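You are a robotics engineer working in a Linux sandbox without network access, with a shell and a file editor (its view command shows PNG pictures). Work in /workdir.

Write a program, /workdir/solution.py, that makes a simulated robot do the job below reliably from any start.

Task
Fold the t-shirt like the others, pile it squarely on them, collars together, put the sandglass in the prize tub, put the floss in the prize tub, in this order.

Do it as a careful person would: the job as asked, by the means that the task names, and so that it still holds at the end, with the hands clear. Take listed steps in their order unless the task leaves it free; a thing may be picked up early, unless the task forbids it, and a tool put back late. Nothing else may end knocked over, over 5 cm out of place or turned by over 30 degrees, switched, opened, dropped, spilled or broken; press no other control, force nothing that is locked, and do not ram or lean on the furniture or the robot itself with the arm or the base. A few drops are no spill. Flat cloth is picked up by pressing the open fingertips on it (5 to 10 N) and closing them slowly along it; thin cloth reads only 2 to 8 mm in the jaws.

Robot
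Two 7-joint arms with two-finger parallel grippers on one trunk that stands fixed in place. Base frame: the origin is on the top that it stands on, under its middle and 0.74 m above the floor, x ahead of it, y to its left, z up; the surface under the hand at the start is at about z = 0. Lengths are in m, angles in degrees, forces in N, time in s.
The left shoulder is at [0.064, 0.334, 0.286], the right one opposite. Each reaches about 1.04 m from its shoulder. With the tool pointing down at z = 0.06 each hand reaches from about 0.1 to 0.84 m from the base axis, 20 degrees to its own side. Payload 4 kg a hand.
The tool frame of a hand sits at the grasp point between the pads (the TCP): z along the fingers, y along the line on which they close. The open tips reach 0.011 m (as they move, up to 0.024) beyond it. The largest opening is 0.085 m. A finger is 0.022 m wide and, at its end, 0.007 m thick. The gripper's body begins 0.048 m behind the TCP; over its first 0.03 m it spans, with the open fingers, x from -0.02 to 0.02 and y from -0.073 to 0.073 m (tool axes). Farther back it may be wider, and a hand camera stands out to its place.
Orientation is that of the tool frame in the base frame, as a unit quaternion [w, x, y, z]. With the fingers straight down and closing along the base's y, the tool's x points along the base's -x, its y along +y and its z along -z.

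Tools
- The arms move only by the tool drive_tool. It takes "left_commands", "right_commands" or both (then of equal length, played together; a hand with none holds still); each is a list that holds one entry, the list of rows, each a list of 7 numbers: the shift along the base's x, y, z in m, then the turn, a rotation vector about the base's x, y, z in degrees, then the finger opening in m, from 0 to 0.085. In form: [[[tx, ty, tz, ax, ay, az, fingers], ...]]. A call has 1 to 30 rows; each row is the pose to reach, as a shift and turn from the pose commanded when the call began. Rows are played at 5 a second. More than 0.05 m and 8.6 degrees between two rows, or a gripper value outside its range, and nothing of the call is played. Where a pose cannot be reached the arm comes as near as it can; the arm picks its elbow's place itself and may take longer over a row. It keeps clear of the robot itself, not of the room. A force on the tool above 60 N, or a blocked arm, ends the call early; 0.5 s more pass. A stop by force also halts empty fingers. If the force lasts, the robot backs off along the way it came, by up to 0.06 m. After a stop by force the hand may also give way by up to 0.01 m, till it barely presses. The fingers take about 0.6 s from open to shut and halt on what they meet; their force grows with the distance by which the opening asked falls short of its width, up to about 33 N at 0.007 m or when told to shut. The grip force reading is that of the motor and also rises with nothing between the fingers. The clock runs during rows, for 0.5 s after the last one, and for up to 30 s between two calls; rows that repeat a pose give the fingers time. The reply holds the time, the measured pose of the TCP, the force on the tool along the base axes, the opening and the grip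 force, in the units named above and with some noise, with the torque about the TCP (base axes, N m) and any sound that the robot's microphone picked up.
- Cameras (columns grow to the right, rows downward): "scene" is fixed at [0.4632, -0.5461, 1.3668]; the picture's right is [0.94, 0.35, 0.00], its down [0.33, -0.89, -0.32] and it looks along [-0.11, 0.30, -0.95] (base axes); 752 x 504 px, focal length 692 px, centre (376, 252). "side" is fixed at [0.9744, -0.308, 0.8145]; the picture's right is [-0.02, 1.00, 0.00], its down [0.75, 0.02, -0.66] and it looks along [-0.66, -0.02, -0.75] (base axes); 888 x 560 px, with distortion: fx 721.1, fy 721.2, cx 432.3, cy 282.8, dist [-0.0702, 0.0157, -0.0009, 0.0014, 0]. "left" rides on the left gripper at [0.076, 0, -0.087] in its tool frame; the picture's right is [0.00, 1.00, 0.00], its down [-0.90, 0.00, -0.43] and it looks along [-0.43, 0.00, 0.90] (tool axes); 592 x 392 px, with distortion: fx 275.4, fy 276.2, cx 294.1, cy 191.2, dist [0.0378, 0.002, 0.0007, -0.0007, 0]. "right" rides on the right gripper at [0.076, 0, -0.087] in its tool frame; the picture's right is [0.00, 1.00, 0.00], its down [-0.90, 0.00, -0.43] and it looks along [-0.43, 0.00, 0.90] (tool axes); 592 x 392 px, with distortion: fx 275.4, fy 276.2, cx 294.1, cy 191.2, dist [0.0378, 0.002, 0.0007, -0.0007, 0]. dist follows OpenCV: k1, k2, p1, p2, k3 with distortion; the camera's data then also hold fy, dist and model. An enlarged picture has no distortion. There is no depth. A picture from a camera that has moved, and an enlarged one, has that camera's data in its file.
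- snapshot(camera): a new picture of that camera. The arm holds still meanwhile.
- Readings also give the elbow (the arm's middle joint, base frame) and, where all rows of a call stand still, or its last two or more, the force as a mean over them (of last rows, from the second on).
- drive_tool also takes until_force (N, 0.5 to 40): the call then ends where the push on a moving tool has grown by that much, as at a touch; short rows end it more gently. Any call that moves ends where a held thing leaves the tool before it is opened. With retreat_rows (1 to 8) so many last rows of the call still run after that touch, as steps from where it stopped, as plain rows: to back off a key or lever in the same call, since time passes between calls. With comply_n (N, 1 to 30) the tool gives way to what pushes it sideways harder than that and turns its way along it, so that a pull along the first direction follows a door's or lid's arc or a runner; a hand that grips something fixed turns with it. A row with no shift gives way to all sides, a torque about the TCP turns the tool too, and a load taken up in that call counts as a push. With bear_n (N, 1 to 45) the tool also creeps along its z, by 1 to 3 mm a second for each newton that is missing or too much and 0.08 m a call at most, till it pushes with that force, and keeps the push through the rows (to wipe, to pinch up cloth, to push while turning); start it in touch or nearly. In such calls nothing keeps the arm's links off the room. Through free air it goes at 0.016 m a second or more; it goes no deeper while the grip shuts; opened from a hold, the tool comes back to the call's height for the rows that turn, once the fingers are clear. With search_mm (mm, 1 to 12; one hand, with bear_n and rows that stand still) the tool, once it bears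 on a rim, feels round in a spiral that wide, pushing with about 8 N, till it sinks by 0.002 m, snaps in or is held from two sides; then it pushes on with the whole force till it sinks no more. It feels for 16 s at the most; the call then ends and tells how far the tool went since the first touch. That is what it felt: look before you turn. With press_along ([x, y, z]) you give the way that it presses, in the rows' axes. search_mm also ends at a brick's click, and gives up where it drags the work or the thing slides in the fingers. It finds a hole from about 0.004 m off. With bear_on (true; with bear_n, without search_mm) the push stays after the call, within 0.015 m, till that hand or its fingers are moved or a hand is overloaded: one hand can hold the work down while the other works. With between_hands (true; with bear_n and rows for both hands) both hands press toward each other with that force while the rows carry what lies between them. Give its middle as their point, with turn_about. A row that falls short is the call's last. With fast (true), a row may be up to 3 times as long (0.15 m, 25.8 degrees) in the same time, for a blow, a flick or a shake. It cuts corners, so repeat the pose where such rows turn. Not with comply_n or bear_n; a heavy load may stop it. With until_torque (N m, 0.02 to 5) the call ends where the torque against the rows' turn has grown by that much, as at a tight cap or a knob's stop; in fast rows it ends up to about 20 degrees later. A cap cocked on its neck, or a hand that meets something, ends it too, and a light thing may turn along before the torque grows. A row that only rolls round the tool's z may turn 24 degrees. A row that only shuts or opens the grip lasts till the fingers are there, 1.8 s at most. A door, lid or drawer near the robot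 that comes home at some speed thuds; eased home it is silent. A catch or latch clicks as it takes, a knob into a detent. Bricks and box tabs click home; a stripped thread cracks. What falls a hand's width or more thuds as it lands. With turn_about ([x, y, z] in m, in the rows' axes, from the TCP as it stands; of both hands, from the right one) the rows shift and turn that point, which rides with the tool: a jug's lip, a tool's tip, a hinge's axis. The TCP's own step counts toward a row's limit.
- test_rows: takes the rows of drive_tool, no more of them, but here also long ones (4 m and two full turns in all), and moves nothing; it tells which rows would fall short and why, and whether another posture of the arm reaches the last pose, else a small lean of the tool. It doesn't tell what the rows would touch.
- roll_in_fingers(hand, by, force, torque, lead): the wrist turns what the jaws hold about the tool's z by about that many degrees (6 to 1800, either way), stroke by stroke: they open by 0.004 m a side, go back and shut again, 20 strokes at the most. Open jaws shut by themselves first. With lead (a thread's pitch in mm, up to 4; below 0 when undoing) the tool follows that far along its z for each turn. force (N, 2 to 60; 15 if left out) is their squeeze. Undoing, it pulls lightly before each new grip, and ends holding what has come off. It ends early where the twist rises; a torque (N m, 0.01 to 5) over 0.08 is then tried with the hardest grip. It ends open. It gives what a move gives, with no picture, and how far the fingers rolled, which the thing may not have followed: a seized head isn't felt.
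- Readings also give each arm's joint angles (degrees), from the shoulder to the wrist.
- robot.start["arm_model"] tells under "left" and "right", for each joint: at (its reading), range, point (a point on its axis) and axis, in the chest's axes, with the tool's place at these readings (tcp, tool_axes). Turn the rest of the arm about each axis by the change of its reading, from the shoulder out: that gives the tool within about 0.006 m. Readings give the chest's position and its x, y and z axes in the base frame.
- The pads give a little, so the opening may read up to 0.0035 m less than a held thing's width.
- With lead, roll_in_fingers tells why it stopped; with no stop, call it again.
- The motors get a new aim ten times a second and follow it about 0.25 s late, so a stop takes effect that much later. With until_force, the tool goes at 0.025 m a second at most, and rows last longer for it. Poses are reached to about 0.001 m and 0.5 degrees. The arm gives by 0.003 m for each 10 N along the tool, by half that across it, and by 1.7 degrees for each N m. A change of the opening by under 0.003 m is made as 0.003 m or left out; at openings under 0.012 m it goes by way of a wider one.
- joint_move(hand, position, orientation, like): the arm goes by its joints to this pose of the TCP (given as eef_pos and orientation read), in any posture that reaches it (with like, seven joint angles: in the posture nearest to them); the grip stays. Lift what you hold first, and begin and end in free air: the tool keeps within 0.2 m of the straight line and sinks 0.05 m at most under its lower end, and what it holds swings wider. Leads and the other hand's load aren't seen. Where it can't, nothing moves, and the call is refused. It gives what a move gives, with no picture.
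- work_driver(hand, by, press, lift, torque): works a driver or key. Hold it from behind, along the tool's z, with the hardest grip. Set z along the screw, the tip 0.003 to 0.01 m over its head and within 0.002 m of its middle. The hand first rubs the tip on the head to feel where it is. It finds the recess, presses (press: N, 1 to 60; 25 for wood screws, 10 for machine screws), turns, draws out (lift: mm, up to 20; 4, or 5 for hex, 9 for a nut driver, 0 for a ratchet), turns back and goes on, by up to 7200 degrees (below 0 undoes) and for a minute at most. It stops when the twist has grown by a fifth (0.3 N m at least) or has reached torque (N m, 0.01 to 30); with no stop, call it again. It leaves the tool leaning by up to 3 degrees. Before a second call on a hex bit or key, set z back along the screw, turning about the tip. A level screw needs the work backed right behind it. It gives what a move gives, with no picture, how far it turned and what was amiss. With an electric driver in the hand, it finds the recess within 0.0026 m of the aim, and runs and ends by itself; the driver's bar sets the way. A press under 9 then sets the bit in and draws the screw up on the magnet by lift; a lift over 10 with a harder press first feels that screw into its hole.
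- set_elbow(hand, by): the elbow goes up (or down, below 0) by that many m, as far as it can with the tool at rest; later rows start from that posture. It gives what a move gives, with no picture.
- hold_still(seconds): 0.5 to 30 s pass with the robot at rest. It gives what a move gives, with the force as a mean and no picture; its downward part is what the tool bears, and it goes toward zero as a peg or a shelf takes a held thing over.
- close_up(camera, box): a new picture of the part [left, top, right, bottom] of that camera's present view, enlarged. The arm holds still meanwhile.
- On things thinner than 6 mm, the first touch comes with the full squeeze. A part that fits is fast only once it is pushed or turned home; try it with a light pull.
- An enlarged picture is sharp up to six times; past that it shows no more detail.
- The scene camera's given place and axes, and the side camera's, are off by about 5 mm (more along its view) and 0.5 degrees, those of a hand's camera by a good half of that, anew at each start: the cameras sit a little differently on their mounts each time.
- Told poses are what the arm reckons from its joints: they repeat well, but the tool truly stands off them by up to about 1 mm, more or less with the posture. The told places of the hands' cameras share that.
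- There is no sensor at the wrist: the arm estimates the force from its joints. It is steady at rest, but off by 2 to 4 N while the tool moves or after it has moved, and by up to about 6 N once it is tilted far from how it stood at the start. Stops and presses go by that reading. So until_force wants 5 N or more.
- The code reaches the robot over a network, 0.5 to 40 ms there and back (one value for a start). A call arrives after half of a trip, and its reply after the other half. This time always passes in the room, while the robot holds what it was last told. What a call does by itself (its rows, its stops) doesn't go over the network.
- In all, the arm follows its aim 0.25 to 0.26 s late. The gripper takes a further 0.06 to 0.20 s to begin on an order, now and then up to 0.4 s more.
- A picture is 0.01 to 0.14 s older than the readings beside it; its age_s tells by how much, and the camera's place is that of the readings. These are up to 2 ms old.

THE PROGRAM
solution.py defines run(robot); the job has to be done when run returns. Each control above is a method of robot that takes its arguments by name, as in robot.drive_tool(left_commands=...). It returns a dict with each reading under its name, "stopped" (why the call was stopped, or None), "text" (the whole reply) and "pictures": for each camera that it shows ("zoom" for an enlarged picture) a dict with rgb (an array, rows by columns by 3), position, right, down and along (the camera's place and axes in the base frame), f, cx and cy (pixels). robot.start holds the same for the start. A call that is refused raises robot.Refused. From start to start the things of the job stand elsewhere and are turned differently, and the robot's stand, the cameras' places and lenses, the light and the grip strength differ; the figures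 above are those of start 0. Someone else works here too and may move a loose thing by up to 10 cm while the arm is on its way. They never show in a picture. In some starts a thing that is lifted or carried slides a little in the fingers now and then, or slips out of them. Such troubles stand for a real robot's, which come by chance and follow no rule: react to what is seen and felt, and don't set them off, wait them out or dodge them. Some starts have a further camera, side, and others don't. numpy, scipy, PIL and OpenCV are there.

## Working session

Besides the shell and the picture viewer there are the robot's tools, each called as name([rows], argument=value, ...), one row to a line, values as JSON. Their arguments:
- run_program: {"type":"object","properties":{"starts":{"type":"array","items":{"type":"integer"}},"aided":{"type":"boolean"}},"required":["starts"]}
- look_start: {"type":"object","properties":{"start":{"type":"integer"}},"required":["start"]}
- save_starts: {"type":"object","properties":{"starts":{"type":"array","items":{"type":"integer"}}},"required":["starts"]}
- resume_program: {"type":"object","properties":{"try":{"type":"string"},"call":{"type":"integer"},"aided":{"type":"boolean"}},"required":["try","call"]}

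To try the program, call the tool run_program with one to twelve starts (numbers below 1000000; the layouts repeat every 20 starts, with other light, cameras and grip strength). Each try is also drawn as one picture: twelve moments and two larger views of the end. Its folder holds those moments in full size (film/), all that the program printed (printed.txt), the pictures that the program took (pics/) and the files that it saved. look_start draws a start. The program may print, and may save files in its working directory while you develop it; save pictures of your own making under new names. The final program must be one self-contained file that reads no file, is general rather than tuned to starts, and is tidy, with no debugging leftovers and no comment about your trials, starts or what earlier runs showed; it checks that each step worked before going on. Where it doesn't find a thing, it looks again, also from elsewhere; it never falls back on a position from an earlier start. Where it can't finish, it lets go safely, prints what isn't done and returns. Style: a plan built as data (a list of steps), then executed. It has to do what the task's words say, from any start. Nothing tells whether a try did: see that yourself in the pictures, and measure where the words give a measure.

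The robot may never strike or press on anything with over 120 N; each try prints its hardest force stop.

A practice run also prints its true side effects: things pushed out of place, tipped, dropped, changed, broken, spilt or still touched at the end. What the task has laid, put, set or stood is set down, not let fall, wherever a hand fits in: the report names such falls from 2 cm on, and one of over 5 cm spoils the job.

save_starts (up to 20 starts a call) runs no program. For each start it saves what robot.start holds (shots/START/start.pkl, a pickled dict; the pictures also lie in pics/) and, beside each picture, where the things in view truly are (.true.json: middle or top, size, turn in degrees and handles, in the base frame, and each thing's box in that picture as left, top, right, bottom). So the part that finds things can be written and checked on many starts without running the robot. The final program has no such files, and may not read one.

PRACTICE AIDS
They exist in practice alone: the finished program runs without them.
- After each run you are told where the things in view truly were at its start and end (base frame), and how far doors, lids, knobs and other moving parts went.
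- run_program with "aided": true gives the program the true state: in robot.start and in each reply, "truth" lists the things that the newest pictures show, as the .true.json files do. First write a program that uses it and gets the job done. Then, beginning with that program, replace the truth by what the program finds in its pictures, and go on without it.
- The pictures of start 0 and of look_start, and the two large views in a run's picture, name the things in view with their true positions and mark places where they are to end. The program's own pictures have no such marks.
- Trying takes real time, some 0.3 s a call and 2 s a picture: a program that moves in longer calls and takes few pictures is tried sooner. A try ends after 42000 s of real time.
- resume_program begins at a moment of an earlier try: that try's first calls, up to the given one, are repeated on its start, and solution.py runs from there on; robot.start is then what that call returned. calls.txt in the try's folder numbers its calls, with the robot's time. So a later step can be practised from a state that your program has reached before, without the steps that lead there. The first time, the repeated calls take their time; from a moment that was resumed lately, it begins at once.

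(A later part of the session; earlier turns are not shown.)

```bash
cd /workdir; sed -n 1,480p solution.py
```

```text
"""Spreads and folds a crumpled t-shirt, piles it, and puts the sandglass and the floss in the prize tub."""
import contextlib
import itertools
import math
from dataclasses import dataclass, replace

import cv2
import numpy as np
from scipy import ndimage, optimize
from scipy.spatial.transform import Rotation

HANDS = ("left", "right")
SIDE = {"left": 1, "right": -1}
OTHER = {"left": "right", "right": "left"}
SHOULDER = {"left": np.array([0.06, 0.33, 0.286]), "right": np.array([0.06, -0.33, 0.286])}
UPPER_ARM, FOREARM, WRIST_TO_TCP = 0.421, 0.314, 0.31
CAMERA_ON_TOOL = np.array([0.076, 0.0, -0.087])
OPEN = 0.085
GIVE = 0.0006           # how far a pressing hand stands off its aim, for each newton
TIP = 0.024             # how far the shut fingertips stand beyond the TCP
UP = np.array([0.0, 0.0, 1.0])


class Trouble(Exception):
    """A step did not go as planned and may be tried again."""


class Spoiled(Trouble):
    """The shirt has to be spread anew."""


# ---------------------------------------------------------------- geometry

def norm(v):
    return np.linalg.norm(v, axis=-1)


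def unit(v):
    v = np.asarray(v, float)
    return v / np.maximum(norm(v), 1e-9)[..., None]


def heading(v):
    return math.degrees(math.atan2(v[1], v[0]))


def toward(angle):
    return np.stack([np.cos(np.radians(angle)), np.sin(np.radians(angle))], -1)


def leftward(v):
    return np.stack([-v[..., 1], v[..., 0]], -1)


def wrap(angle, period=360.0):
    return (angle + period / 2) % period - period / 2


def at(xy, z):
    xy = np.asarray(xy, float)
    return np.concatenate([xy[..., :2], np.broadcast_to(z, xy.shape[:-1])[..., None]], -1)


def outline_points(corners, spacing):
    corners = np.asarray(corners, float)
    return np.vstack([np.linspace(p, q, max(1, round(norm(q - p) / spacing)), endpoint=False)
                      for p, q in zip(corners, np.roll(corners, -1, 0))])


def inner_points(corners, spacing):
    corners = np.float32(corners)
    grid = itertools.product(*(np.arange(low, high, spacing) for low, high in zip(corners.min(0), corners.max(0))))
    return np.array([p for p in grid if cv2.pointPolygonTest(corners, (float(p[0]), float(p[1])), False) > 0])


def rectangle(x0, x1, y0, y1):
    return np.array([(x0, y0), (x1, y0), (x1, y1), (x0, y1)])


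def mirrored(half):
    half = np.asarray(half, float)
    return np.vstack([half, half[::-1] * (1, -1)])


@dataclass
class Frame:
    """A place and a heading on the table."""
    origin: np.ndarray
    angle: float

    def world(self, local):
        u, local = toward(self.angle), np.asarray(local, float)
        return self.origin + local[..., :1] * u + local[..., 1:2] * leftward(u)

    def local(self, world):
        u, d = toward(self.angle), np.asarray(world, float)[..., :2] - self.origin
        return np.stack([d @ u, d @ leftward(u)], -1)

    def ahead(self, distance):
        return Frame(self.world((distance, 0.0)), self.angle)


TABLE = Frame(np.zeros(2), 0.0)


# ---------------------------------------------------------------- reach
# A pose is [x, y, z, yaw, lean_x, lean_y, opening]: fingers down, turned by yaw (never wrapped, so that it
# follows the wrist's roll), then the tips swung toward the lean vector by its length in degrees.

def aim(pos=None, yaw=None, lean=None, grip=None):
    """A pose in which whatever is left out stays as it is."""
    pose = np.full(7, np.nan)
    for part, value in ((slice(0, 3), pos), (3, yaw), (slice(4, 6), lean), (6, grip)):
        if value is not None:
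            pose[part] = value
    return pose


def swing(lean):
    return Rotation.from_rotvec([lean[1], -lean[0], 0.0], degrees=True)


def tool_rotation(pose):
    return swing(pose[4:6]) * Rotation.from_euler("yz", [180, pose[3]], degrees=True)


def outward(hand, pos):
    return heading(np.asarray(pos[:2]) - SHOULDER[hand][:2])


def skeleton(hand, tcp, lean):
    """Elbow, wrist and tool direction of an arm with its elbow up."""
    tilt = np.radians(norm(lean))
    tool = at(unit(lean) * np.sin(tilt)[..., None], -np.cos(tilt))
    wrist = tcp - WRIST_TO_TCP * tool
    span = np.clip(norm(wrist - SHOULDER[hand]), 0.15, UPPER_ARM + FOREARM - 1e-3)[..., None]
    along = unit(wrist - SHOULDER[hand])
    foot = (UPPER_ARM ** 2 - FOREARM ** 2 + span ** 2) / (2 * span)
    rise = unit(UP - along * along[..., 2:]) * np.sqrt(np.maximum(UPPER_ARM ** 2 - foot ** 2, 0))
    return SHOULDER[hand] + along * foot + rise, wrist, tool


def strain(hand, tcp, lean=(0.0, 0.0)):
    """By about how many metres a pose lies outside the arm's easy reach."""
    elbow, wrist, tool = skeleton(hand, np.asarray(tcp, float), np.asarray(lean, float))
    span = norm(wrist - SHOULDER[hand])
    bend = np.degrees(np.arccos(np.clip((unit(wrist - elbow) * tool).sum(-1), -1, 1)))
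    elbow_out = ((elbow - SHOULDER[hand])[..., :2] * unit((wrist - SHOULDER[hand])[..., :2])).sum(-1)
    return (np.maximum(0.256 - span, 0) + np.maximum(span - 0.70, 0) + 0.003 * np.maximum(bend - 108, 0)
            + 0.7 * np.maximum(0.04 - elbow_out, 0))


def least_lean(hand, tcp, direction=None, wish=(0.0, 0.0), most=70):
    """The lean nearest to the wish, varied along one direction, that brings one or more places into easy reach."""
    places, change = np.reshape(tcp, (-1, 1, 3)), np.arange(-most, most + 1.0)
    direction = outward(hand, places[0, 0]) if direction is None else direction
    leans = np.asarray(wish) + change[:, None] * toward(direction)
    return leans[np.argmin(strain(hand, places, leans).max(0) + 2e-4 * np.abs(change))]


def within_wrist(hand, pos, yaw):
    return float(np.clip(yaw, outward(hand, pos) + 15, outward(hand, pos) + 345))


def easy(hand, tcp, yaw, grip=None, lean=0.0):
    """A pose at this place, as near to the yaw and the outward lean as the arm easily allows."""
    wish = lean * toward(outward(hand, tcp))
    return aim(tcp, within_wrist(hand, tcp, yaw), least_lean(hand, tcp, wish=wish), grip)


def on_tips(pose):
    """The pose shifted so that the fingertips come under the place where the TCP was."""
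    return pose - np.r_[TIP * np.sin(np.radians(pose[4:6])), np.zeros(5)]


def arm_gap(left_tcp, right_tcp):
    """The least distance between the middle lines of the two arms, with the fingers down."""
    chains = []
    for hand, tcp in zip(HANDS, (left_tcp, right_tcp)):
        elbow, wrist, _ = skeleton(hand, tcp, np.zeros(2))
        joints = [SHOULDER[hand] + 0 * tcp, elbow, wrist, tcp]
        chains.append(np.stack([p + (q - p) * k for p, q in zip(joints, joints[1:]) for k in (0, 0.33, 0.67)], -2))
    return norm(chains[0][..., :, None, :] - chains[1][..., None, :, :]).min((-1, -2))


def effort(frame, stations):
    """How awkward some (weight, height, {hand: point in the frame}) stations are for the arms."""
    total = 0.0
    for weight, z, points in stations:
        tcp = {hand: at(frame.world(point), z) for hand, point in points.items()}
        for hand, place in tcp.items():
            out = unit((place - SHOULDER[hand])[..., :2])
            leans = (-10, 10, 30) if z > 0.2 else (0,)
            total = total + weight * np.min([strain(hand, place, lean * out) for lean in leans], 0)
        if len(tcp) == 2:
            wanted = np.minimum(0.17, norm(tcp["left"] - tcp["right"]) - 0.005)
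            total = total + np.maximum(wanted - arm_gap(tcp["left"], tcp["right"]), 0)
    return total


def best_yaw(hand, yaw, stations, period=180.0):
    """The equivalent yaw that keeps the wrist farthest from its stop at all (place, added turn) stations."""
    options = yaw % period + period * np.arange(-2, 2 + 720 // period)
    off = [np.abs(options + turn - outward(hand, pos) - 180) for pos, turn in stations]
    return float(options[np.argmin(np.max(off, 0))])


# ---------------------------------------------------------------- motion

class Arms:
    """Plays absolute poses through drive_tool and keeps track of what was commanded."""

    def __init__(self, robot):
        self.robot, self.last, self.pose = robot, robot.start, {}
        self.laden = dict.fromkeys(HANDS, False)
        for hand in HANDS:
            opening = self.opening(hand)
            self.pose[hand] = aim(grip=min(OPEN, opening) if opening > 0.015 else 0.0)
            self.sync(hand, anew=True)

    def opening(self, hand):
        return self.last[hand + "_opening"]

    def position(self, hand):
        return np.array(self.last[hand + "_eef_pos"], float)

    def sync(self, hand, anew=False):
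        w, x, y, z = self.last[hand + "_orientation"]
        rotation, pose = Rotation.from_quat([x, y, z, w]), self.pose[hand]
        tool = rotation.apply(UP)
        pose[:3] = self.position(hand)
        pose[4:6] = unit(tool[:2]) * math.degrees(math.acos(np.clip(-tool[2], -1, 1)))
        if anew:
            pose[3] = outward(hand, pose) + 180 - SIDE[hand] * self.last[hand + "_joint angles"][6]
        pose[3] += wrap(heading((swing(pose[4:6]).inv() * rotation).apply([-1, 0, 0])) - pose[3])

    def rows(self, hand, track):
        start = self.pose[hand]
        back = tool_rotation(start).inv()
        return [[np.r_[p[:3] - start[:3], (tool_rotation(p) * back).as_rotvec(degrees=True), p[6]].tolist()
                 for p in track]]

    def tracks(self, legs, fast):
        now = {h: self.pose[h].copy() for h in HANDS if any(h in leg for leg in legs)}
        tracks = {h: [] for h in now}
        longest, widest = (0.12, 20.0) if fast else (0.045, 7.0)
        for leg in legs:
            goal = {h: np.where(np.isnan(leg.get(h, aim())), now[h], leg.get(h, aim())) for h in now}
            count = max(leg.get("rows", 1), *(
                math.ceil(max(norm((goal[h] - now[h])[:3]) / min(longest, leg.get("step", longest)),
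                              norm((goal[h] - now[h])[3:6]) / widest)) for h in now))
            for h in now:
                track = np.linspace(now[h], goal[h], count + 1)[1:]
                track[:, 6] = goal[h][6]
                tracks[h].extend(track)
            now = goal
        return tracks

    def commands(self, tracks):
        return {hand + "_commands": self.rows(hand, track) for hand, track in tracks.items()}

    def move(self, *legs, fast=False, **options):
        """Plays legs of the form {hand: pose, "rows": least rows, "step": longest row}; tells if it got there."""
        tracks = self.tracks(legs, fast)
        if fast:
            options["fast"] = True
        for first in range(0, len(next(iter(tracks.values()))), 30):
            part = {hand: track[first:first + 30] for hand, track in tracks.items()}
            self.last = self.robot.drive_tool(**self.commands(part), **options)
            short = any(norm(self.position(hand) - track[-1][:3]) > 0.012 for hand, track in part.items())
            for hand, track in part.items():
                self.pose[hand] = track[-1].copy()
                if short or self.last["stopped"] or "bear_n" in options:
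                    self.sync(hand)
                    self.pose[hand][2] -= GIVE * options.get("bear_n", 0)
            if short or self.last["stopped"]:
                return False
        return True

    def verdict(self, *legs):
        """What the robot says of a path, without moving."""
        tracks = self.tracks(legs, fast=True)
        count = len(next(iter(tracks.values())))
        picks = np.linspace(0, count - 1, min(count, 30)).round().astype(int)
        commands = self.commands({hand: np.array(track)[picks] for hand, track in tracks.items()})
        try:
            return self.robot.test_rows(**commands)["text"]
        except self.robot.Refused:
            return "it would fall short"

    def reaches(self, *legs):
        return "fall short" not in self.verdict(*legs)

    def go_straight(self, goals):
        """Takes the hands straight to their poses unless the robot would meet itself on the way."""
        return "would meet" not in self.verdict(goals) and self.move(goals, {hand: aim() for hand in goals}, fast=True)

    def repose(self, hand, pose):
        """Takes an empty hand to a pose by its joints, into the plain elbow-up posture."""
        x, y, z, w = tool_rotation(pose).as_quat()
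        out = outward(hand, pose)
        like = [-SIDE[hand] * out, 20, 0, 80, 0, 80, SIDE[hand] * (180 + out - pose[3])]
        try:
            self.last = self.robot.joint_move(hand=hand, position=pose[:3].tolist(), orientation=[w, x, y, z],
                                              like=like)
        except self.robot.Refused:
            return
        self.sync(hand, anew=True)

    def raise_elbow(self, hand):
        pose = self.pose[hand]
        droop = skeleton(hand, pose[:3], pose[4:6])[0][2] - self.last[hand + "_elbow"][2]
        if droop > 0.015:
            with contextlib.suppress(self.robot.Refused):
                self.last = self.robot.set_elbow(hand=hand, by=float(droop))

    def travel(self, goals):
        """Takes the hands through free air to full poses, mending an awkward posture on the way."""
        arrived = self.go_straight(goals)
        for hand, pose in goals.items():
            self.raise_elbow(hand)
            joints = self.last[hand + "_joint angles"]
            if abs(joints[2]) > 70 or joints[1] < -15 or norm(self.position(hand) - pose[:3]) > 0.012:
                self.repose(hand, pose)
                arrived = False
        arrived = arrived or self.go_straight(goals)
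        for hand in goals:
            self.pose[hand][:3] = self.position(hand)
        return arrived


# ---------------------------------------------------------------- top views
# A top view is the table seen from straight above: rows run along x, columns along y.

RES = 0.001
MAP_CORNER, MAP_SHAPE = np.array([0.0, -0.75]), (850, 1500)
CLEAR_BOX = [106, 0, 482, 234]      # the part of a hand camera's picture that open fingers leave free
NEAR_BOX = [106, 40, 482, 340]      # the part that shows what lies under the fingers


def to_cell(xy):
    return (np.asarray(xy)[..., :2] - MAP_CORNER) / RES


def to_table(cell):
    return np.asarray(cell) * RES + MAP_CORNER


def sample(image, xy, order=0):
    return ndimage.map_coordinates(image, np.moveaxis(to_cell(xy), -1, 0), order=order, mode="nearest")


def painted(polygon):
    mask = np.zeros(MAP_SHAPE, np.uint8)
    cv2.fillPoly(mask, [np.round(to_cell(polygon)[:, ::-1]).astype(np.int32)], 1)
    return mask > 0


def distance_to(mask):
    return cv2.distanceTransform((~mask).astype(np.uint8), cv2.DIST_L2, 5) * RES


def points_of(mask):
    return to_table(np.argwhere(mask))


def area_of(mask):
    return np.count_nonzero(mask) * RES ** 2


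def contour_of(mask):
    contours = cv2.findContours(mask.astype(np.uint8), cv2.RETR_EXTERNAL, cv2.CHAIN_APPROX_NONE)[0]
    return to_table(max(contours, key=cv2.contourArea)[:, 0, ::-1])


def blobs(mask, least_area):
    """The connected parts of a mask, largest first."""
    count, labels, stats, _ = cv2.connectedComponentsWithStats(mask.astype(np.uint8))
    order = sorted(range(1, count), key=lambda k: -stats[k, cv2.CC_STAT_AREA])
    return [labels == k for k in order if stats[k, cv2.CC_STAT_AREA] * RES ** 2 >= least_area]


def enclosing_box(points):
    """The least rectangle round some points: its frame, x along the long side, and its two sides."""
    (x, y), (a, b), angle = cv2.minAreaRect(np.asarray(points, np.float32) * 1000)
    return Frame(np.array([x, y]) / 1000, angle if a >= b else angle + 90), max(a, b) / 1000, min(a, b) / 1000


def top_view(pictures, z=0.0):
    """Maps enlarged pictures onto the level z; gives colours and where they are known. Earlier pictures win."""
    rgb, seen = np.zeros(MAP_SHAPE + (3,), np.uint8), np.zeros(MAP_SHAPE, bool)
    for p in pictures:
        lens = np.array([[p["f"], 0, p["cx"]], [0, p["f"], p["cy"]], [0, 0, 1]])
        plane = np.column_stack([[0, RES, 0], [RES, 0, 0], at(MAP_CORNER, z) - p["position"]])
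        warp = lens @ np.array([p["right"], p["down"], p["along"]]) @ plane
        flags = cv2.INTER_LINEAR | cv2.WARP_INVERSE_MAP
        layer, inside = (cv2.warpPerspective(image, warp, MAP_SHAPE[::-1], flags=flags)
                         for image in (p["rgb"], np.full(p["rgb"].shape[:2], 255, np.uint8)))
        new = (inside == 255) & ~seen
        rgb[new], seen = layer[new], seen | new
    return rgb, seen


def filled(mask):
    return painted(contour_of(mask))


def grown(mask, margin):
    return distance_to(mask) <= margin


def hues(rgb):
    """The logarithms of red over green and of blue over green."""
    r, g, b = cv2.split(np.log(cv2.GaussianBlur(rgb, (0, 0), 1.0).astype(np.float32) + 4))
    return r - g, b - g


def table_colour(rgb):
    """The colour of the commonest hue in a picture."""
    red, blue_ = hues(rgb)
    counts, reds, blues = np.histogram2d(red.ravel(), blue_.ravel(), 40, [[-0.6, 0.2], [-0.3, 0.5]])
    i, j = np.unravel_index(np.argmax(ndimage.gaussian_filter(counts, 1.0)), counts.shape)
    return np.median(rgb[np.hypot(red - reds[i] - 0.01, blue_ - blues[j] - 0.01) < 0.07], 0)


# These tests take pictures that are balanced so that the table looks grey.

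def orange(rgb):
    red, blue_ = hues(rgb)
    return (red > 0.26) & (red - blue_ > 0.6)


def green(rgb):
    red, blue_ = hues(rgb)
    return (red < -0.1) & (blue_ < -0.14)


def purple(rgb):
    red, blue_ = hues(rgb)
    return (red > 0.1) & (blue_ > 0.1)


def blue(rgb):
    red, blue_ = hues(rgb)
    return (red < -0.14) & (blue_ > 0.16)


def far_edge(rgb, seen):
    """Where the grey of the table ends, along x."""
    middle = seen & painted(rectangle(0.4, 0.85, -0.4, 0.4))
    red, blue_ = hues(rgb)
    grey = middle & (np.abs(red - blue_) < 0.13)
    rows = np.flatnonzero(grey.sum(1) > 0.45 * np.maximum(middle.sum(1), 100))
    return rows.max() * RES + MAP_CORNER[0] if len(rows) else 0.6


def print_on(mask, cloth):
    """The white print: the largest hole in a patch of cloth."""
    holes = blobs(mask & ~cloth, 0.0008)
    return holes[0] if holes else np.zeros(MAP_SHAPE, bool)


# ---------------------------------------------------------------- the shirt
# The shirt's frame has its origin in the middle of the hem and its x toward the collar.

BODY = mirrored([(0.0, 0.158), (0.255, 0.158), (0.365, 0.135), (0.43, 0.052), (0.42, 0.0)])
SHIRT = mirrored([(0.0, 0.158), (0.255, 0.158), (0.25, 0.197), (0.328, 0.248), (0.37, 0.185), (0.437, 0.052),
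                  (0.426, 0.0)])
HEM_CORNERS, SLEEVE_TIPS = mirrored([(0.0, 0.158)]), mirrored([(0.3, 0.245)])
LAID_BY_SLEEVES = mirrored([(0.0, 0.158), (0.24, 0.158), (0.28, 0.235), (0.3, 0.22), (0.285, 0.0)])
LAID_ASKEW = np.vstack([mirrored([(0.292, 0.243), (0.378, 0.135), (0.425, 0.051), (0.408, 0.0)]),
                        [(0.222, -0.184), (0.247, -0.158), (0.0, -0.158)]])     # from a sleeve and the opposite corner
NECKLINES = [radius * toward(np.linspace(-half, half, 25)) - (radius, 0)      # the collar's seam in front and behind
             for radius, half in ((0.061, 72), (0.115, 32))]
HALF_WIDTH = 0.09       # of a folded shirt
FLAP = 0.069            # how much of each side is folded in
HOLDS = {"left": 0.065, "right": -0.065}        # how far from its middle line the hands take a folded shirt
BITE = 0.026            # how much of an edge a pinch takes
ON_CLOTH = 0.029        # the height of the TCP when the fingertips just meet flat cloth
PACKET = rectangle(0.0, 0.22, -HALF_WIDTH, HALF_WIDTH)
```

```bash
cd /workdir; sed -n 480,960p solution.py
```

```text
PACKET = rectangle(0.0, 0.22, -HALF_WIDTH, HALF_WIDTH)

FOLD_STATIONS = [
    (1.0, 0.03, {"left": (0.02, -0.15), "right": (0.3, -0.2)}),
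    (1.0, 0.03, {"right": (0.02, 0.15), "left": (0.3, 0.2)}),
    (1.0, 0.03, {hand: (0.4, b) for hand, b in HOLDS.items()}),
    (4.0, 0.03, {hand: (-0.015, b) for hand, b in HOLDS.items()}),
]


def folded(outline, sides):
    """An outline with the given sides (-1 right, 1 left) folded in."""
    points = outline_points(outline, 0.004)
    points[:, 1] = np.clip(points[:, 1], -HALF_WIDTH if -1 in sides else -1, HALF_WIDTH if 1 in sides else 1)
    return points


STRIP = folded(BODY, (-1, 1))


@dataclass
class Grip:
    """A pinch: where the fingertips shut and, on an edge, the way into the cloth and the tilt that way,
    which grows by the scoop as they shut. A hand close beside the other must not lean sideways to reach it."""
    xy: np.ndarray
    yaw: float
    opening: float = 0.04
    inward: tuple = (0.0, 0.0)
    tilt: float = 0.0
    scoop: float = 0.0
    close_beside: bool = False

    def pose(self, hand, z, share=1.0):
        """The pose with a share of the opening left; on an edge the inner finger keeps its place."""
        tilt = np.multiply(self.inward, self.tilt + self.scoop * (1 - share))
        stroke, leeway = np.multiply(self.inward, self.opening / 2), self.yaw + 90 * self.close_beside
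        lean = least_lean(hand, at([self.xy, self.xy - stroke], ON_CLOTH), leeway, tilt, 15)
        return on_tips(aim(at(self.xy - share * stroke, z), self.yaw, lean, share * self.opening))

    def hover(self, hand, z):
        pose = self.pose(hand, z)
        return aim(pose[:3], self.yaw, least_lean(hand, pose[:3], wish=pose[4:6], most=30), self.opening)

    def too_far(self, hand):
        pose = self.pose(hand, ON_CLOTH)
        return norm(skeleton(hand, pose[:3], pose[4:6])[1] - SHOULDER[hand]) > UPPER_ARM + FOREARM - 0.005


def edge_grip(edge, inward, yaw, bite=BITE, scoop=0.0):
    """A pinch with one finger down on the table outside an edge, which it sweeps against the other."""
    return Grip(edge + bite * toward(inward), yaw, min(bite + 0.012, OPEN), toward(inward), 5.0 + scoop / 8, scoop)


@dataclass
class Match:
    """How an outline lies on the cloth: the share of it that is covered, and the cloth's share outside it."""
    frame: Frame
    cover: float
    stray: float

    @property
    def fit(self):
        return self.cover - self.stray


class Cloth:
    """The loose shirt as seen from above."""

    def __init__(self, blob, rgb):
        self.mask, self.rgb = filled(blob), rgb
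        self.print = print_on(self.mask, blob)
        self.points, self.contour = points_of(self.mask), contour_of(self.mask)
        self.centre = self.points.mean(0)
        self.outside = distance_to(self.mask) - distance_to(~self.mask)

    def hem_error(self, frame):
        """How far the cloth's edge is at most from the hem and the lower sides of a shirt in this frame."""
        rim = outline_points(rectangle(0.0, 0.2, -0.158, 0.158), 0.01)
        return np.abs(sample(self.outside, frame.world(rim[rim[:, 0] < 0.12]), 1)).max()

    def seams(self):
        """How clearly each place shows a thin dark line, from 0 to 1."""
        shade = np.log(cv2.GaussianBlur(self.rgb[..., 0], (0, 0), 0.8).astype(np.float32) + 4)
        inner = self.outside < -0.006
        lines = cv2.morphologyEx(shade, cv2.MORPH_BLACKHAT, np.ones((7, 7), np.uint8)) * inner
        return cv2.dilate(np.clip((lines - 3 * np.median(lines[inner])) / 0.04, 0, 1), np.ones((3, 3), np.uint8))

    def neckline(self, frame, area, line):
        """How clearly a collar's seam shows at best within an area of a frame, and how far along the frame."""
        seams, places = self.seams(), inner_points(area, 0.002)
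        scores = np.max([sample(seams, Frame(frame.world(places)[:, None], frame.angle + turn).world(line)).mean(1)
                         for turn in range(-12, 13, 6)], 0)
        return scores.max(), places[np.argmax(scores), 0]

    def face_up(self, frame):
        """Whether the front lies up: the print shows, or the collar is folded over and shows its back."""
        printed = area_of(self.print & painted(frame.world(rectangle(0.17, 0.27, -0.08, 0.08)))) > 0.0005
        if sample(self.mask, frame.world([(0.36, 0.0)])).all():
            return printed
        front, back = (self.neckline(frame, rectangle(0.11, 0.31, -0.06, 0.06), line)[0] for line in NECKLINES)
        return back > front and (printed or back > 0.65)

    def sleeves_out(self, frame):
        """Whether neither sleeve is tucked under the shirt, which would cut its shoulder short."""
        return all(side * self.extent(frame, 1, side, (0.355, 0.365)) > 0.16 for side in (1, -1))

    def neck(self, frame):
        """How far to the left of a shirt's middle line its collar lies."""
        local = frame.local(self.contour)
        tips = (local[np.abs(local[:, 1] - 0.052 * side) < 0.03] for side in (1, -1))
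        return np.mean([points[np.argmax(points[:, 0] + 0.15 * np.abs(points[:, 1])), 1] for points in tips])

    def bulge(self, frame):
        """By how much the sleeves stand out at most from the folded-in sides of a shirt, and where."""
        found = []
        for side, a in itertools.product((1, -1), np.arange(0.29, 0.36, 0.01)):
            b = self.extent(frame, 1, side, (a - 0.005, a + 0.005))
            found.append((side * (b - self.edge(frame, side, 0.22, 0.27)), a, b))
        return max(found)

    def tip_near(self, place, within=0.045):
        """The outermost point of the cloth near a place."""
        away = norm(self.contour - place)
        near = self.contour[away <= max(within, away.min() + 0.01)]
        return near[np.argmax(near @ unit(place - self.centre))]

    def tip_grip(self, tip):
        """A pinch on a tip, across the line from there into the cloth."""
        inward = unit(self.points[norm(self.points - tip) < 0.05].mean(0) - tip)
        return Grip(tip + 0.018 * inward, heading(inward))

    def hem_grips(self, frame):
        """Pinches on the hem next to its left and right corners."""
        left, right = (self.tip_near(corner, 0.03) for corner in frame.world(HEM_CORNERS))
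        hem, inset = Frame((left + right) / 2, heading(left - right) - 90), norm(left - right) / 2 - 0.018
        return [edge_grip(hem.world((self.extent(hem, 0, -1, (b - 0.008, b + 0.008)), b)), hem.angle, hem.angle + 90)
                for b in (inset, -inset)]

    def extent(self, frame, axis, sign, band):
        """How far the cloth reaches along one of a frame's axes, within a band of the other."""
        local = frame.local(self.points)
        inside = local[(local[:, 1 - axis] >= min(band)) & (local[:, 1 - axis] <= max(band))]
        if len(inside) < 50:
            raise Spoiled("there is no cloth where the shirt should lie")
        return sign * np.percentile(sign * inside[:, axis], 99.8)

    def edge(self, frame, side, start, end):
        """Where a side's edge runs for the most part between two places along a frame."""
        return np.median([self.extent(frame, 1, side, (a, a + 0.01)) for a in np.arange(start, end, 0.01)])

    def match(self, core, whole, about=None):
        """Lays an outline on the cloth, at any angle or about a given one; all but its core may be tucked away."""
        rim = np.vstack([outline_points(core, 0.008), outline_points(whole, 0.008)])
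        inner = inner_points(whole, 0.014)
        near_edge, soft_mask = np.exp(-(self.outside / 0.009) ** 2), np.clip(0.5 - self.outside / 0.016, 0, 1)

        def score(frame):
            return (0.5 * sample(near_edge, frame.world(rim), 1).mean(-1)
                    + sample(soft_mask, frame.world(inner), 1).mean(-1))

        shifts = np.array(list(itertools.product(np.arange(-0.06, 0.061, 0.012), repeat=2)))
        guesses = []
        for angle in range(0, 360, 6) if about is None else about + np.arange(-24, 25, 6):
            origins = Frame(self.centre + shifts, angle).world(-inner.mean(0))
            scores = score(Frame(origins[:, None], angle))
            guesses.append((scores.max(), *origins[np.argmax(scores)] * 200, angle))
        fits = [optimize.minimize(lambda p: -score(Frame(p[:2] / 200, p[2])), guess[1:], method="Nelder-Mead",
                                  options={"initial_simplex": guess[1:] + np.eye(4, 3), "xatol": 0.05})
                for guess in sorted(guesses)[-4:]]
        x, y, angle = min(fits, key=lambda fit: fit.fun).x
        frame = Frame(np.array([x, y]) / 200, wrap(angle))
        core_mask = painted(frame.world(core))
        stray = self.mask & ~grown(painted(frame.world(whole)), 0.012)
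        return Match(frame, area_of(core_mask & (self.outside < 0.006)) / area_of(core_mask),
                     area_of(stray) / area_of(core_mask))


@dataclass
class Pile:
    """The folded shirts: the frame is in their middle, with x from the collars to the fold."""
    frame: Frame
    length: float
    width: float
    top: float

    def zone(self, margin):
        a, b = self.length / 2 + margin, self.width / 2 + margin
        return painted(self.frame.world(rectangle(-a, a, -b, b)))


def folded_shirts(rgb, seen):
    """The patches of a top view that are wholly in view and look like a folded shirt, each with its print."""
    cloth, found = orange(rgb) & seen, []
    for blob in blobs(cloth, 0.015):
        mask = filled(blob)
        _, length, width = enclosing_box(contour_of(mask))
        tooth = print_on(mask, cloth)
        if tooth.any() and area_of(mask) > 0.83 * length * width and 0.15 < width < length < 0.28:
            found.append((mask, tooth))
    return found


# ---------------------------------------------------------------- looking

class Eyes:
    """Takes pictures with the hands' cameras."""

    def __init__(self, robot, arms):
        self.robot, self.arms, self.gain = robot, arms, {}

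    def picture(self, hand, box=CLEAR_BOX):
        picture = dict(self.robot.close_up(camera=hand, box=box)["pictures"]["zoom"])
        rgb = np.asarray(picture["rgb"], np.uint8)
        if hand not in self.gain:
            self.gain[hand] = 110 / table_colour(rgb)
        picture["rgb"] = np.clip(rgb * self.gain[hand], 0, 255).astype(np.uint8)
        return picture

    @staticmethod
    def view(hands, xy, height, yaws):
        """The hand and pose that best bring a camera straight over a place, as high as asked if that is in reach."""
        options = []
        for hand, yaw, z in itertools.product(hands, yaws, height - np.arange(0, 0.15, 0.02)):
            pose = aim((0, 0, 0), yaw, -12 * toward(yaw))
            pose[:3] = at(xy, max(z, 0.26)) - tool_rotation(pose).apply(CAMERA_ON_TOOL)
            cost = strain(hand, pose[:3], pose[4:6]) + 0.4 * (height - z) + 3e-4 * abs(yaw - 180)
            options.append((cost + abs(within_wrist(hand, pose, yaw) - yaw) - 0.02 * SIDE[hand] * xy[1], hand, pose))
        return min(options, key=lambda option: option[0])[1:]

    def look(self, xy, height, hands=HANDS, yaws=(180, 135, 225, 90, 270)):
        """A picture from above a place, with the other hand out of the way."""
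        hand, pose = self.view(hands, xy, height, yaws)
        if not self.arms.laden[hand]:
            pose[6] = OPEN
        self.arms.travel({hand: pose, OTHER[hand]: rest_pose(OTHER[hand])})
        return self.picture(hand)

    def look_with_both(self, x, spread):
        goals = dict(self.view([hand], (x, SIDE[hand] * spread), 0.63, [180]) for hand in HANDS)
        for pose in goals.values():
            pose[6] = OPEN
        self.arms.travel(goals)
        return [self.picture(hand) for hand in HANDS]


def rest_pose(hand):
    return aim((0.46, SIDE[hand] * 0.37, 0.26), 180.0, (0.0, 0.0))


# ---------------------------------------------------------------- handling cloth

HOVER = 0.16            # the height at which empty hands come over their work
HANG = 0.16             # how far from its fold a folded shirt is pinched
THIN, THICK = 0.0012, 0.0048        # the least jaw opening on one layer of cloth, and on a whole folded shirt
SWEEP = 0.035           # how far the fingers smooth an edge that they have laid down
CREEP = 0.008           # how far the pile goes along with a shirt that is drawn down onto it
COLLAR_STROKE = [(-0.045, 0.14), (-0.045, 0.055), (-0.135, 0.046), (-0.135, 0.12)]   # along the pile, over its top
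STROKE_DEPTHS = (0.0, 0.008, 0.012, 0.014, 0.016, 0.018, 0.02)      # how much lower each stroke goes
CAMERAS_APART = {"left": 270.0, "right": 90.0}      # yaws that let the hands work side by side
SIGNS = {"tub": (green, 0.002), "sandglass": (purple, 0.00012), "floss": (blue, 0.00012)}    # colour, least area
PLACES = np.array(list(itertools.product(np.arange(0.14, 0.72, 0.015), np.arange(-0.39, 0.4, 0.015))))


@dataclass
class Prize:
    """A small thing: how high it stands, and where it goes in the tub, from the tub's middle."""
    height: float
    spot: tuple
    neighbour: str


PRIZES = {"sandglass": Prize(0.07, (0.026, 0.017), "floss"), "floss": Prize(0.042, (0.02, 0.008), "sandglass")}
FLOOR, RIM = 0.006, 0.037       # the heights of the tub's and the tray's floors, and of the tub's rim


@dataclass
class Sling:
    """Cloth in one or two hands: a frame between them, and each hand's offset and yaw in that frame."""
    frame: Frame
    offset: dict
    yaw: dict

    @staticmethod
    def of(grips, frame):
        return Sling(frame, {hand: frame.local(grip.xy) for hand, grip in grips.items()},
                     {hand: grip.yaw - frame.angle for hand, grip in grips.items()})

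    def path(self, *stops, z=ON_CLOTH):
        """The legs through some stops (frame, height, outward lean, longest step); a repeated stop is a pause."""
        now, legs = np.r_[self.frame.origin, z, self.frame.angle, 0.0], []
        for frame, z, lean, step in stops:
            goal = np.r_[frame.origin, z, frame.angle, lean]
            count = math.ceil(max(norm((goal - now)[:3]) / step, abs(goal[3] - now[3]) / 12, 1))
            for p in np.linspace(now, goal, count + 1)[1:]:
                places = {hand: at(Frame(p[:2], p[3]).world(offset), p[2]) for hand, offset in self.offset.items()}
                legs.append({hand: on_tips(easy(hand, place, p[3] + self.yaw[hand], lean=p[4]))
                             for hand, place in places.items()})
            now = goal
        return legs

    def laying(self, centre, target, length, spare=0.0, turn=0.4, peel=False, z=ON_CLOTH):
        """The legs that hang cloth of some length up over its centre, with a share of the turn made, and draw it down
        until the hands stand at the target; the spare part of its length is let down in a heap first.
        Dragged off the table, sleeves fall to the upper side; peeled off, they fall to the lower one,
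        as a turned-over shirt needs."""
        start, first = self.frame, target.ahead(length - spare + 0.045)
        way, turn = centre - start.origin, turn * (target.angle - start.angle)
        lift = [(Frame(start.origin + 0.3 * way, start.angle), max(z, 0.17), 0, 0.06)]
        if peel:
            lift = [(Frame(start.origin + 0.15 * way, start.angle), 0.24, 0, 0.06),
                    (Frame(start.origin + 0.33 * unit(way), start.angle + turn / 2), length, 0, 0.06)]
        high = (Frame((centre + first.origin) / 2, start.angle + turn), length + 0.055, 0, 0.07)
        hanging, down = (first, length + 0.05, 0, 0.05), (target, 0.031, 0, 0.04)
        return self.path(*lift, high, hanging, hanging, (first, length - spare + 0.05, 0, 0.05),
                         (target.ahead(0.06), 0.072, 0, 0.06), down, down, z=z)


@dataclass
class Lay:
    """A way to lay the shirt: with these pinches, so that the start frame between them becomes the target."""
    cost: float
    grips: dict
    start: Frame
    target: Frame
    spare: float = 0.0
    turns_over: bool = False


def pair_frame(grips, left_side=1):
    """The frame between two hands' pinches that has the left hand on the given side of its x."""
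    left, right = (grips[hand].xy for hand in HANDS)
    return Frame((left + right) / 2, 90 + wrap(heading(left - right) - 90) - 90 * left_side)


def grip_effort(grips):
    """How awkward it is to reach two pinches; with the arms well crossed it cannot be done."""
    points = {hand: grip.xy for hand, grip in grips.items()}
    crossing = max(points["right"][1] - points["left"][1], 0)
    if crossing > 0.11 or any(grip.too_far(hand) for hand, grip in grips.items()):
        return np.inf
    return effort(TABLE, [(2.0, ON_CLOTH, points)]) + 0.6 * crossing


def laying_stations(held, length, spare=0.0):
    hanging = {hand: np.add(xy, (length - spare + 0.04, 0)) for hand, xy in held.items()}
    return [(0.5, 0.03, held), (1.3, length + 0.05, hanging)]


def drape(span, depth, width):
    """The room that hanging cloth takes when it is drawn down onto the table."""
    return mirrored([(-0.02, span / 2 + 0.03), (0.7 * depth, width / 2), (depth, min(0.12, width / 2))])


class Job:
    """The robot's knowledge of the table and the skills that the plan's steps call."""

    def __init__(self, robot):
        self.arms = Arms(robot)
        self.eyes = Eyes(robot, self.arms)
        self.room = self.edge = self.pile = self.shirt = None
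        self.places = {}

    # ---- the table

    def survey(self):
        """Finds the things on the table and the free room between them."""
        for x, spread in ((0.49, 0.22), (0.4, 0.2), (0.56, 0.32)):
            pictures = self.eyes.look_with_both(x, spread)
            rgb, seen = top_view(pictures)
            edge = far_edge(rgb, seen)
            seen &= painted(rectangle(0.1, edge + 0.05, -0.7, 0.7))
            things = {name: blobs(colour(rgb) & seen, least) for name, (colour, least) in SIGNS.items()}
            piles = [mask for mask, _ in folded_shirts(rgb, seen)]
            if all(things.values()) and (piles or self.pile):
                break
        else:
            raise Trouble("not everything on the table can be found")
        self.places.update({name: points_of(found[0]).mean(0) for name, found in things.items()})
        if piles:
            leftmost = max((points_of(mask).mean(0) for mask in piles), key=lambda xy: xy[1])
            if self.pile is None or 0.04 < norm(leftmost - self.pile.frame.origin) < 0.15:
                self.measure_pile(leftmost)
        loose = blobs(orange(rgb) & seen & ~self.pile.zone(0.05), 0.004)
        self.places["shirt"] = points_of(loose[0]).mean(0) if loose else None
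        taken = (self.pile.zone(0.015) | things["tub"][0] | grown(things["sandglass"][0] | things["floss"][0], 0.03)
                 | painted(rectangle(0.0, 0.07, -0.75, 0.75)))
        for hand in HANDS:
            taken |= painted(SHOULDER[hand][:2] + 0.06 * toward(np.arange(0, 360, 30)))
        self.room, self.edge = distance_to(taken) - distance_to(~taken), edge

    def clearance(self, points, overhang=0.0):
        """How far points are from the things on the table and from its far edge."""
        return np.minimum(sample(self.room, points), self.edge + 0.015 + overhang - points[..., 0])

    def measure_pile(self, xy):
        """Measures the pile from straight above; the first time a fingertip also feels how high it is."""
        for height in (0.5, 0.6, 0.55, 0.62):
            picture = self.eyes.look(xy, height, ["left"])
            found = folded_shirts(*top_view([picture], 0.05))
            if found:
                mask, tooth = min(found, key=lambda shirt: norm(points_of(shirt[0]).mean(0) - xy))
                xy = points_of(mask).mean(0)
                if norm(xy - picture["position"][:2]) < 0.06:
                    break
        if not found:
            raise Trouble("the pile is not in view")
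        top, eye = self.pile.top if self.pile else self.feel_height("left", xy), picture["position"]
        outline, mark = (eye[:2] + (points - eye[:2]) * (eye[2] - top) / (eye[2] - 0.05)
                         for points in (contour_of(mask), points_of(tooth)))
        frame, length, width = enclosing_box(outline)
        frame.angle = wrap(frame.angle + 180 * (frame.local(mark).mean(0)[0] < 0))
        self.pile = Pile(frame, length, width, top)

    def feel_height(self, hand, xy):
        above = easy(hand, at(xy, 0.135), 180.0, 0.0)
        if not (self.arms.travel({hand: above}) and self.touch_down(hand, 0.035, 0.003)):
            raise Trouble("the pile's height cannot be felt")
        top = self.arms.position(hand)[2] - TIP
        self.arms.move({hand: above}, fast=True)
        return top

    def see_cloth(self, z=0.005):
        """Looks at the loose shirt, from further places as long as it is not wholly in view."""
        xy, pictures = self.places["shirt"], []
        for _ in range(4):
            xy = np.clip(xy, (0.28, -0.45), (0.6, 0.45))
            pictures.append(self.eyes.look(xy, 0.63))
            rgb, seen = top_view(pictures, z)
            found = blobs(orange(rgb) & seen & ~self.pile.zone(0.01), 0.01)
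            found = [blob for blob in found if area_of(blob & ~self.pile.zone(0.06)) > 0.003]
            if not found:
                raise Spoiled("the shirt is not where it was left")
            cloth = Cloth(found[0], rgb)
            cut = cloth.contour[sample(distance_to(~seen), cloth.contour) < 0.004]
            if not len(cut):
                break
            xy = (cut[np.argmax(norm(cut - xy))] + cloth.centre) / 2
        self.places["shirt"] = (cloth.points.min(0) + cloth.points.max(0)) / 2
        return cloth

    def find_places(self, footprint, stations, angles, sway, overhang=0.0):
        """The best frame for each angle as (cost, frame), cheapest first: the footprint and the hands at the first
        station have room, all stations are easy to reach, and cloth that sways so far about the second one
        spares the sandglass."""
        points = np.vstack([outline_points(footprint, 0.03), inner_points(footprint, 0.05)])
        down, hanging = (np.array(list(holds.values())) for _, _, holds in stations[:2])
        places = []
        for angle in angles:
            frames = Frame(PLACES[:, None], angle)
            room, hand_room = (self.clearance(frames.world(part), overhang).min(1) for part in (points, down))
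            gap = norm(frames.world(hanging).mean(1) - self.places["sandglass"])
            cost = (2 * np.maximum(0.025 - room, 0) + 0.15 * np.maximum(0.08 - room, 0)
                    + 3 * np.maximum(0.06 - hand_room, 0) + np.maximum(sway - gap, 0) + 5e-5 * abs(wrap(angle, 90)))
            likely = np.argsort(cost)[:400]
            cost = cost[likely] + effort(Frame(PLACES[likely], angle), stations)
            places.append((cost.min(), Frame(PLACES[likely[np.argmin(cost)]], angle)))
        return sorted(places, key=lambda place: place[0])

    def has_room(self, grips):
        return self.clearance(np.array([grip.xy for grip in grips])).min() > 0.025

    # ---- taking cloth up and laying it down

    def approach(self, grips, paths, level=0.0):
        """Brings the hands over their pinches; gives the first of some paths that is in reach from there, or None."""
        rest = {hand: rest_pose(hand) for hand in HANDS}
        above = {hand: grip.hover(hand, level + HOVER) for hand, grip in grips.items()}
        down = {hand: grip.pose(hand, level + ON_CLOTH) for hand, grip in grips.items()}
        if self.arms.travel(rest | above):
            for legs in paths:
                if self.arms.reaches(down, *legs):
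                    return legs
        self.arms.travel(rest)
        return None

    def pinch(self, grips, level=0.0, least=THIN):
        """Presses the open fingertips on the cloth and closes them slowly along it."""
        z = level + ON_CLOTH
        self.arms.move(*({hand: grip.pose(hand, height) for hand, grip in grips.items()} for height in (z + 0.03, z)),
                       fast=True)
        closing = [{hand: grip.pose(hand, z, share) + np.r_[0.0006, 0.0006, np.zeros(5)] * (-1) ** k
```

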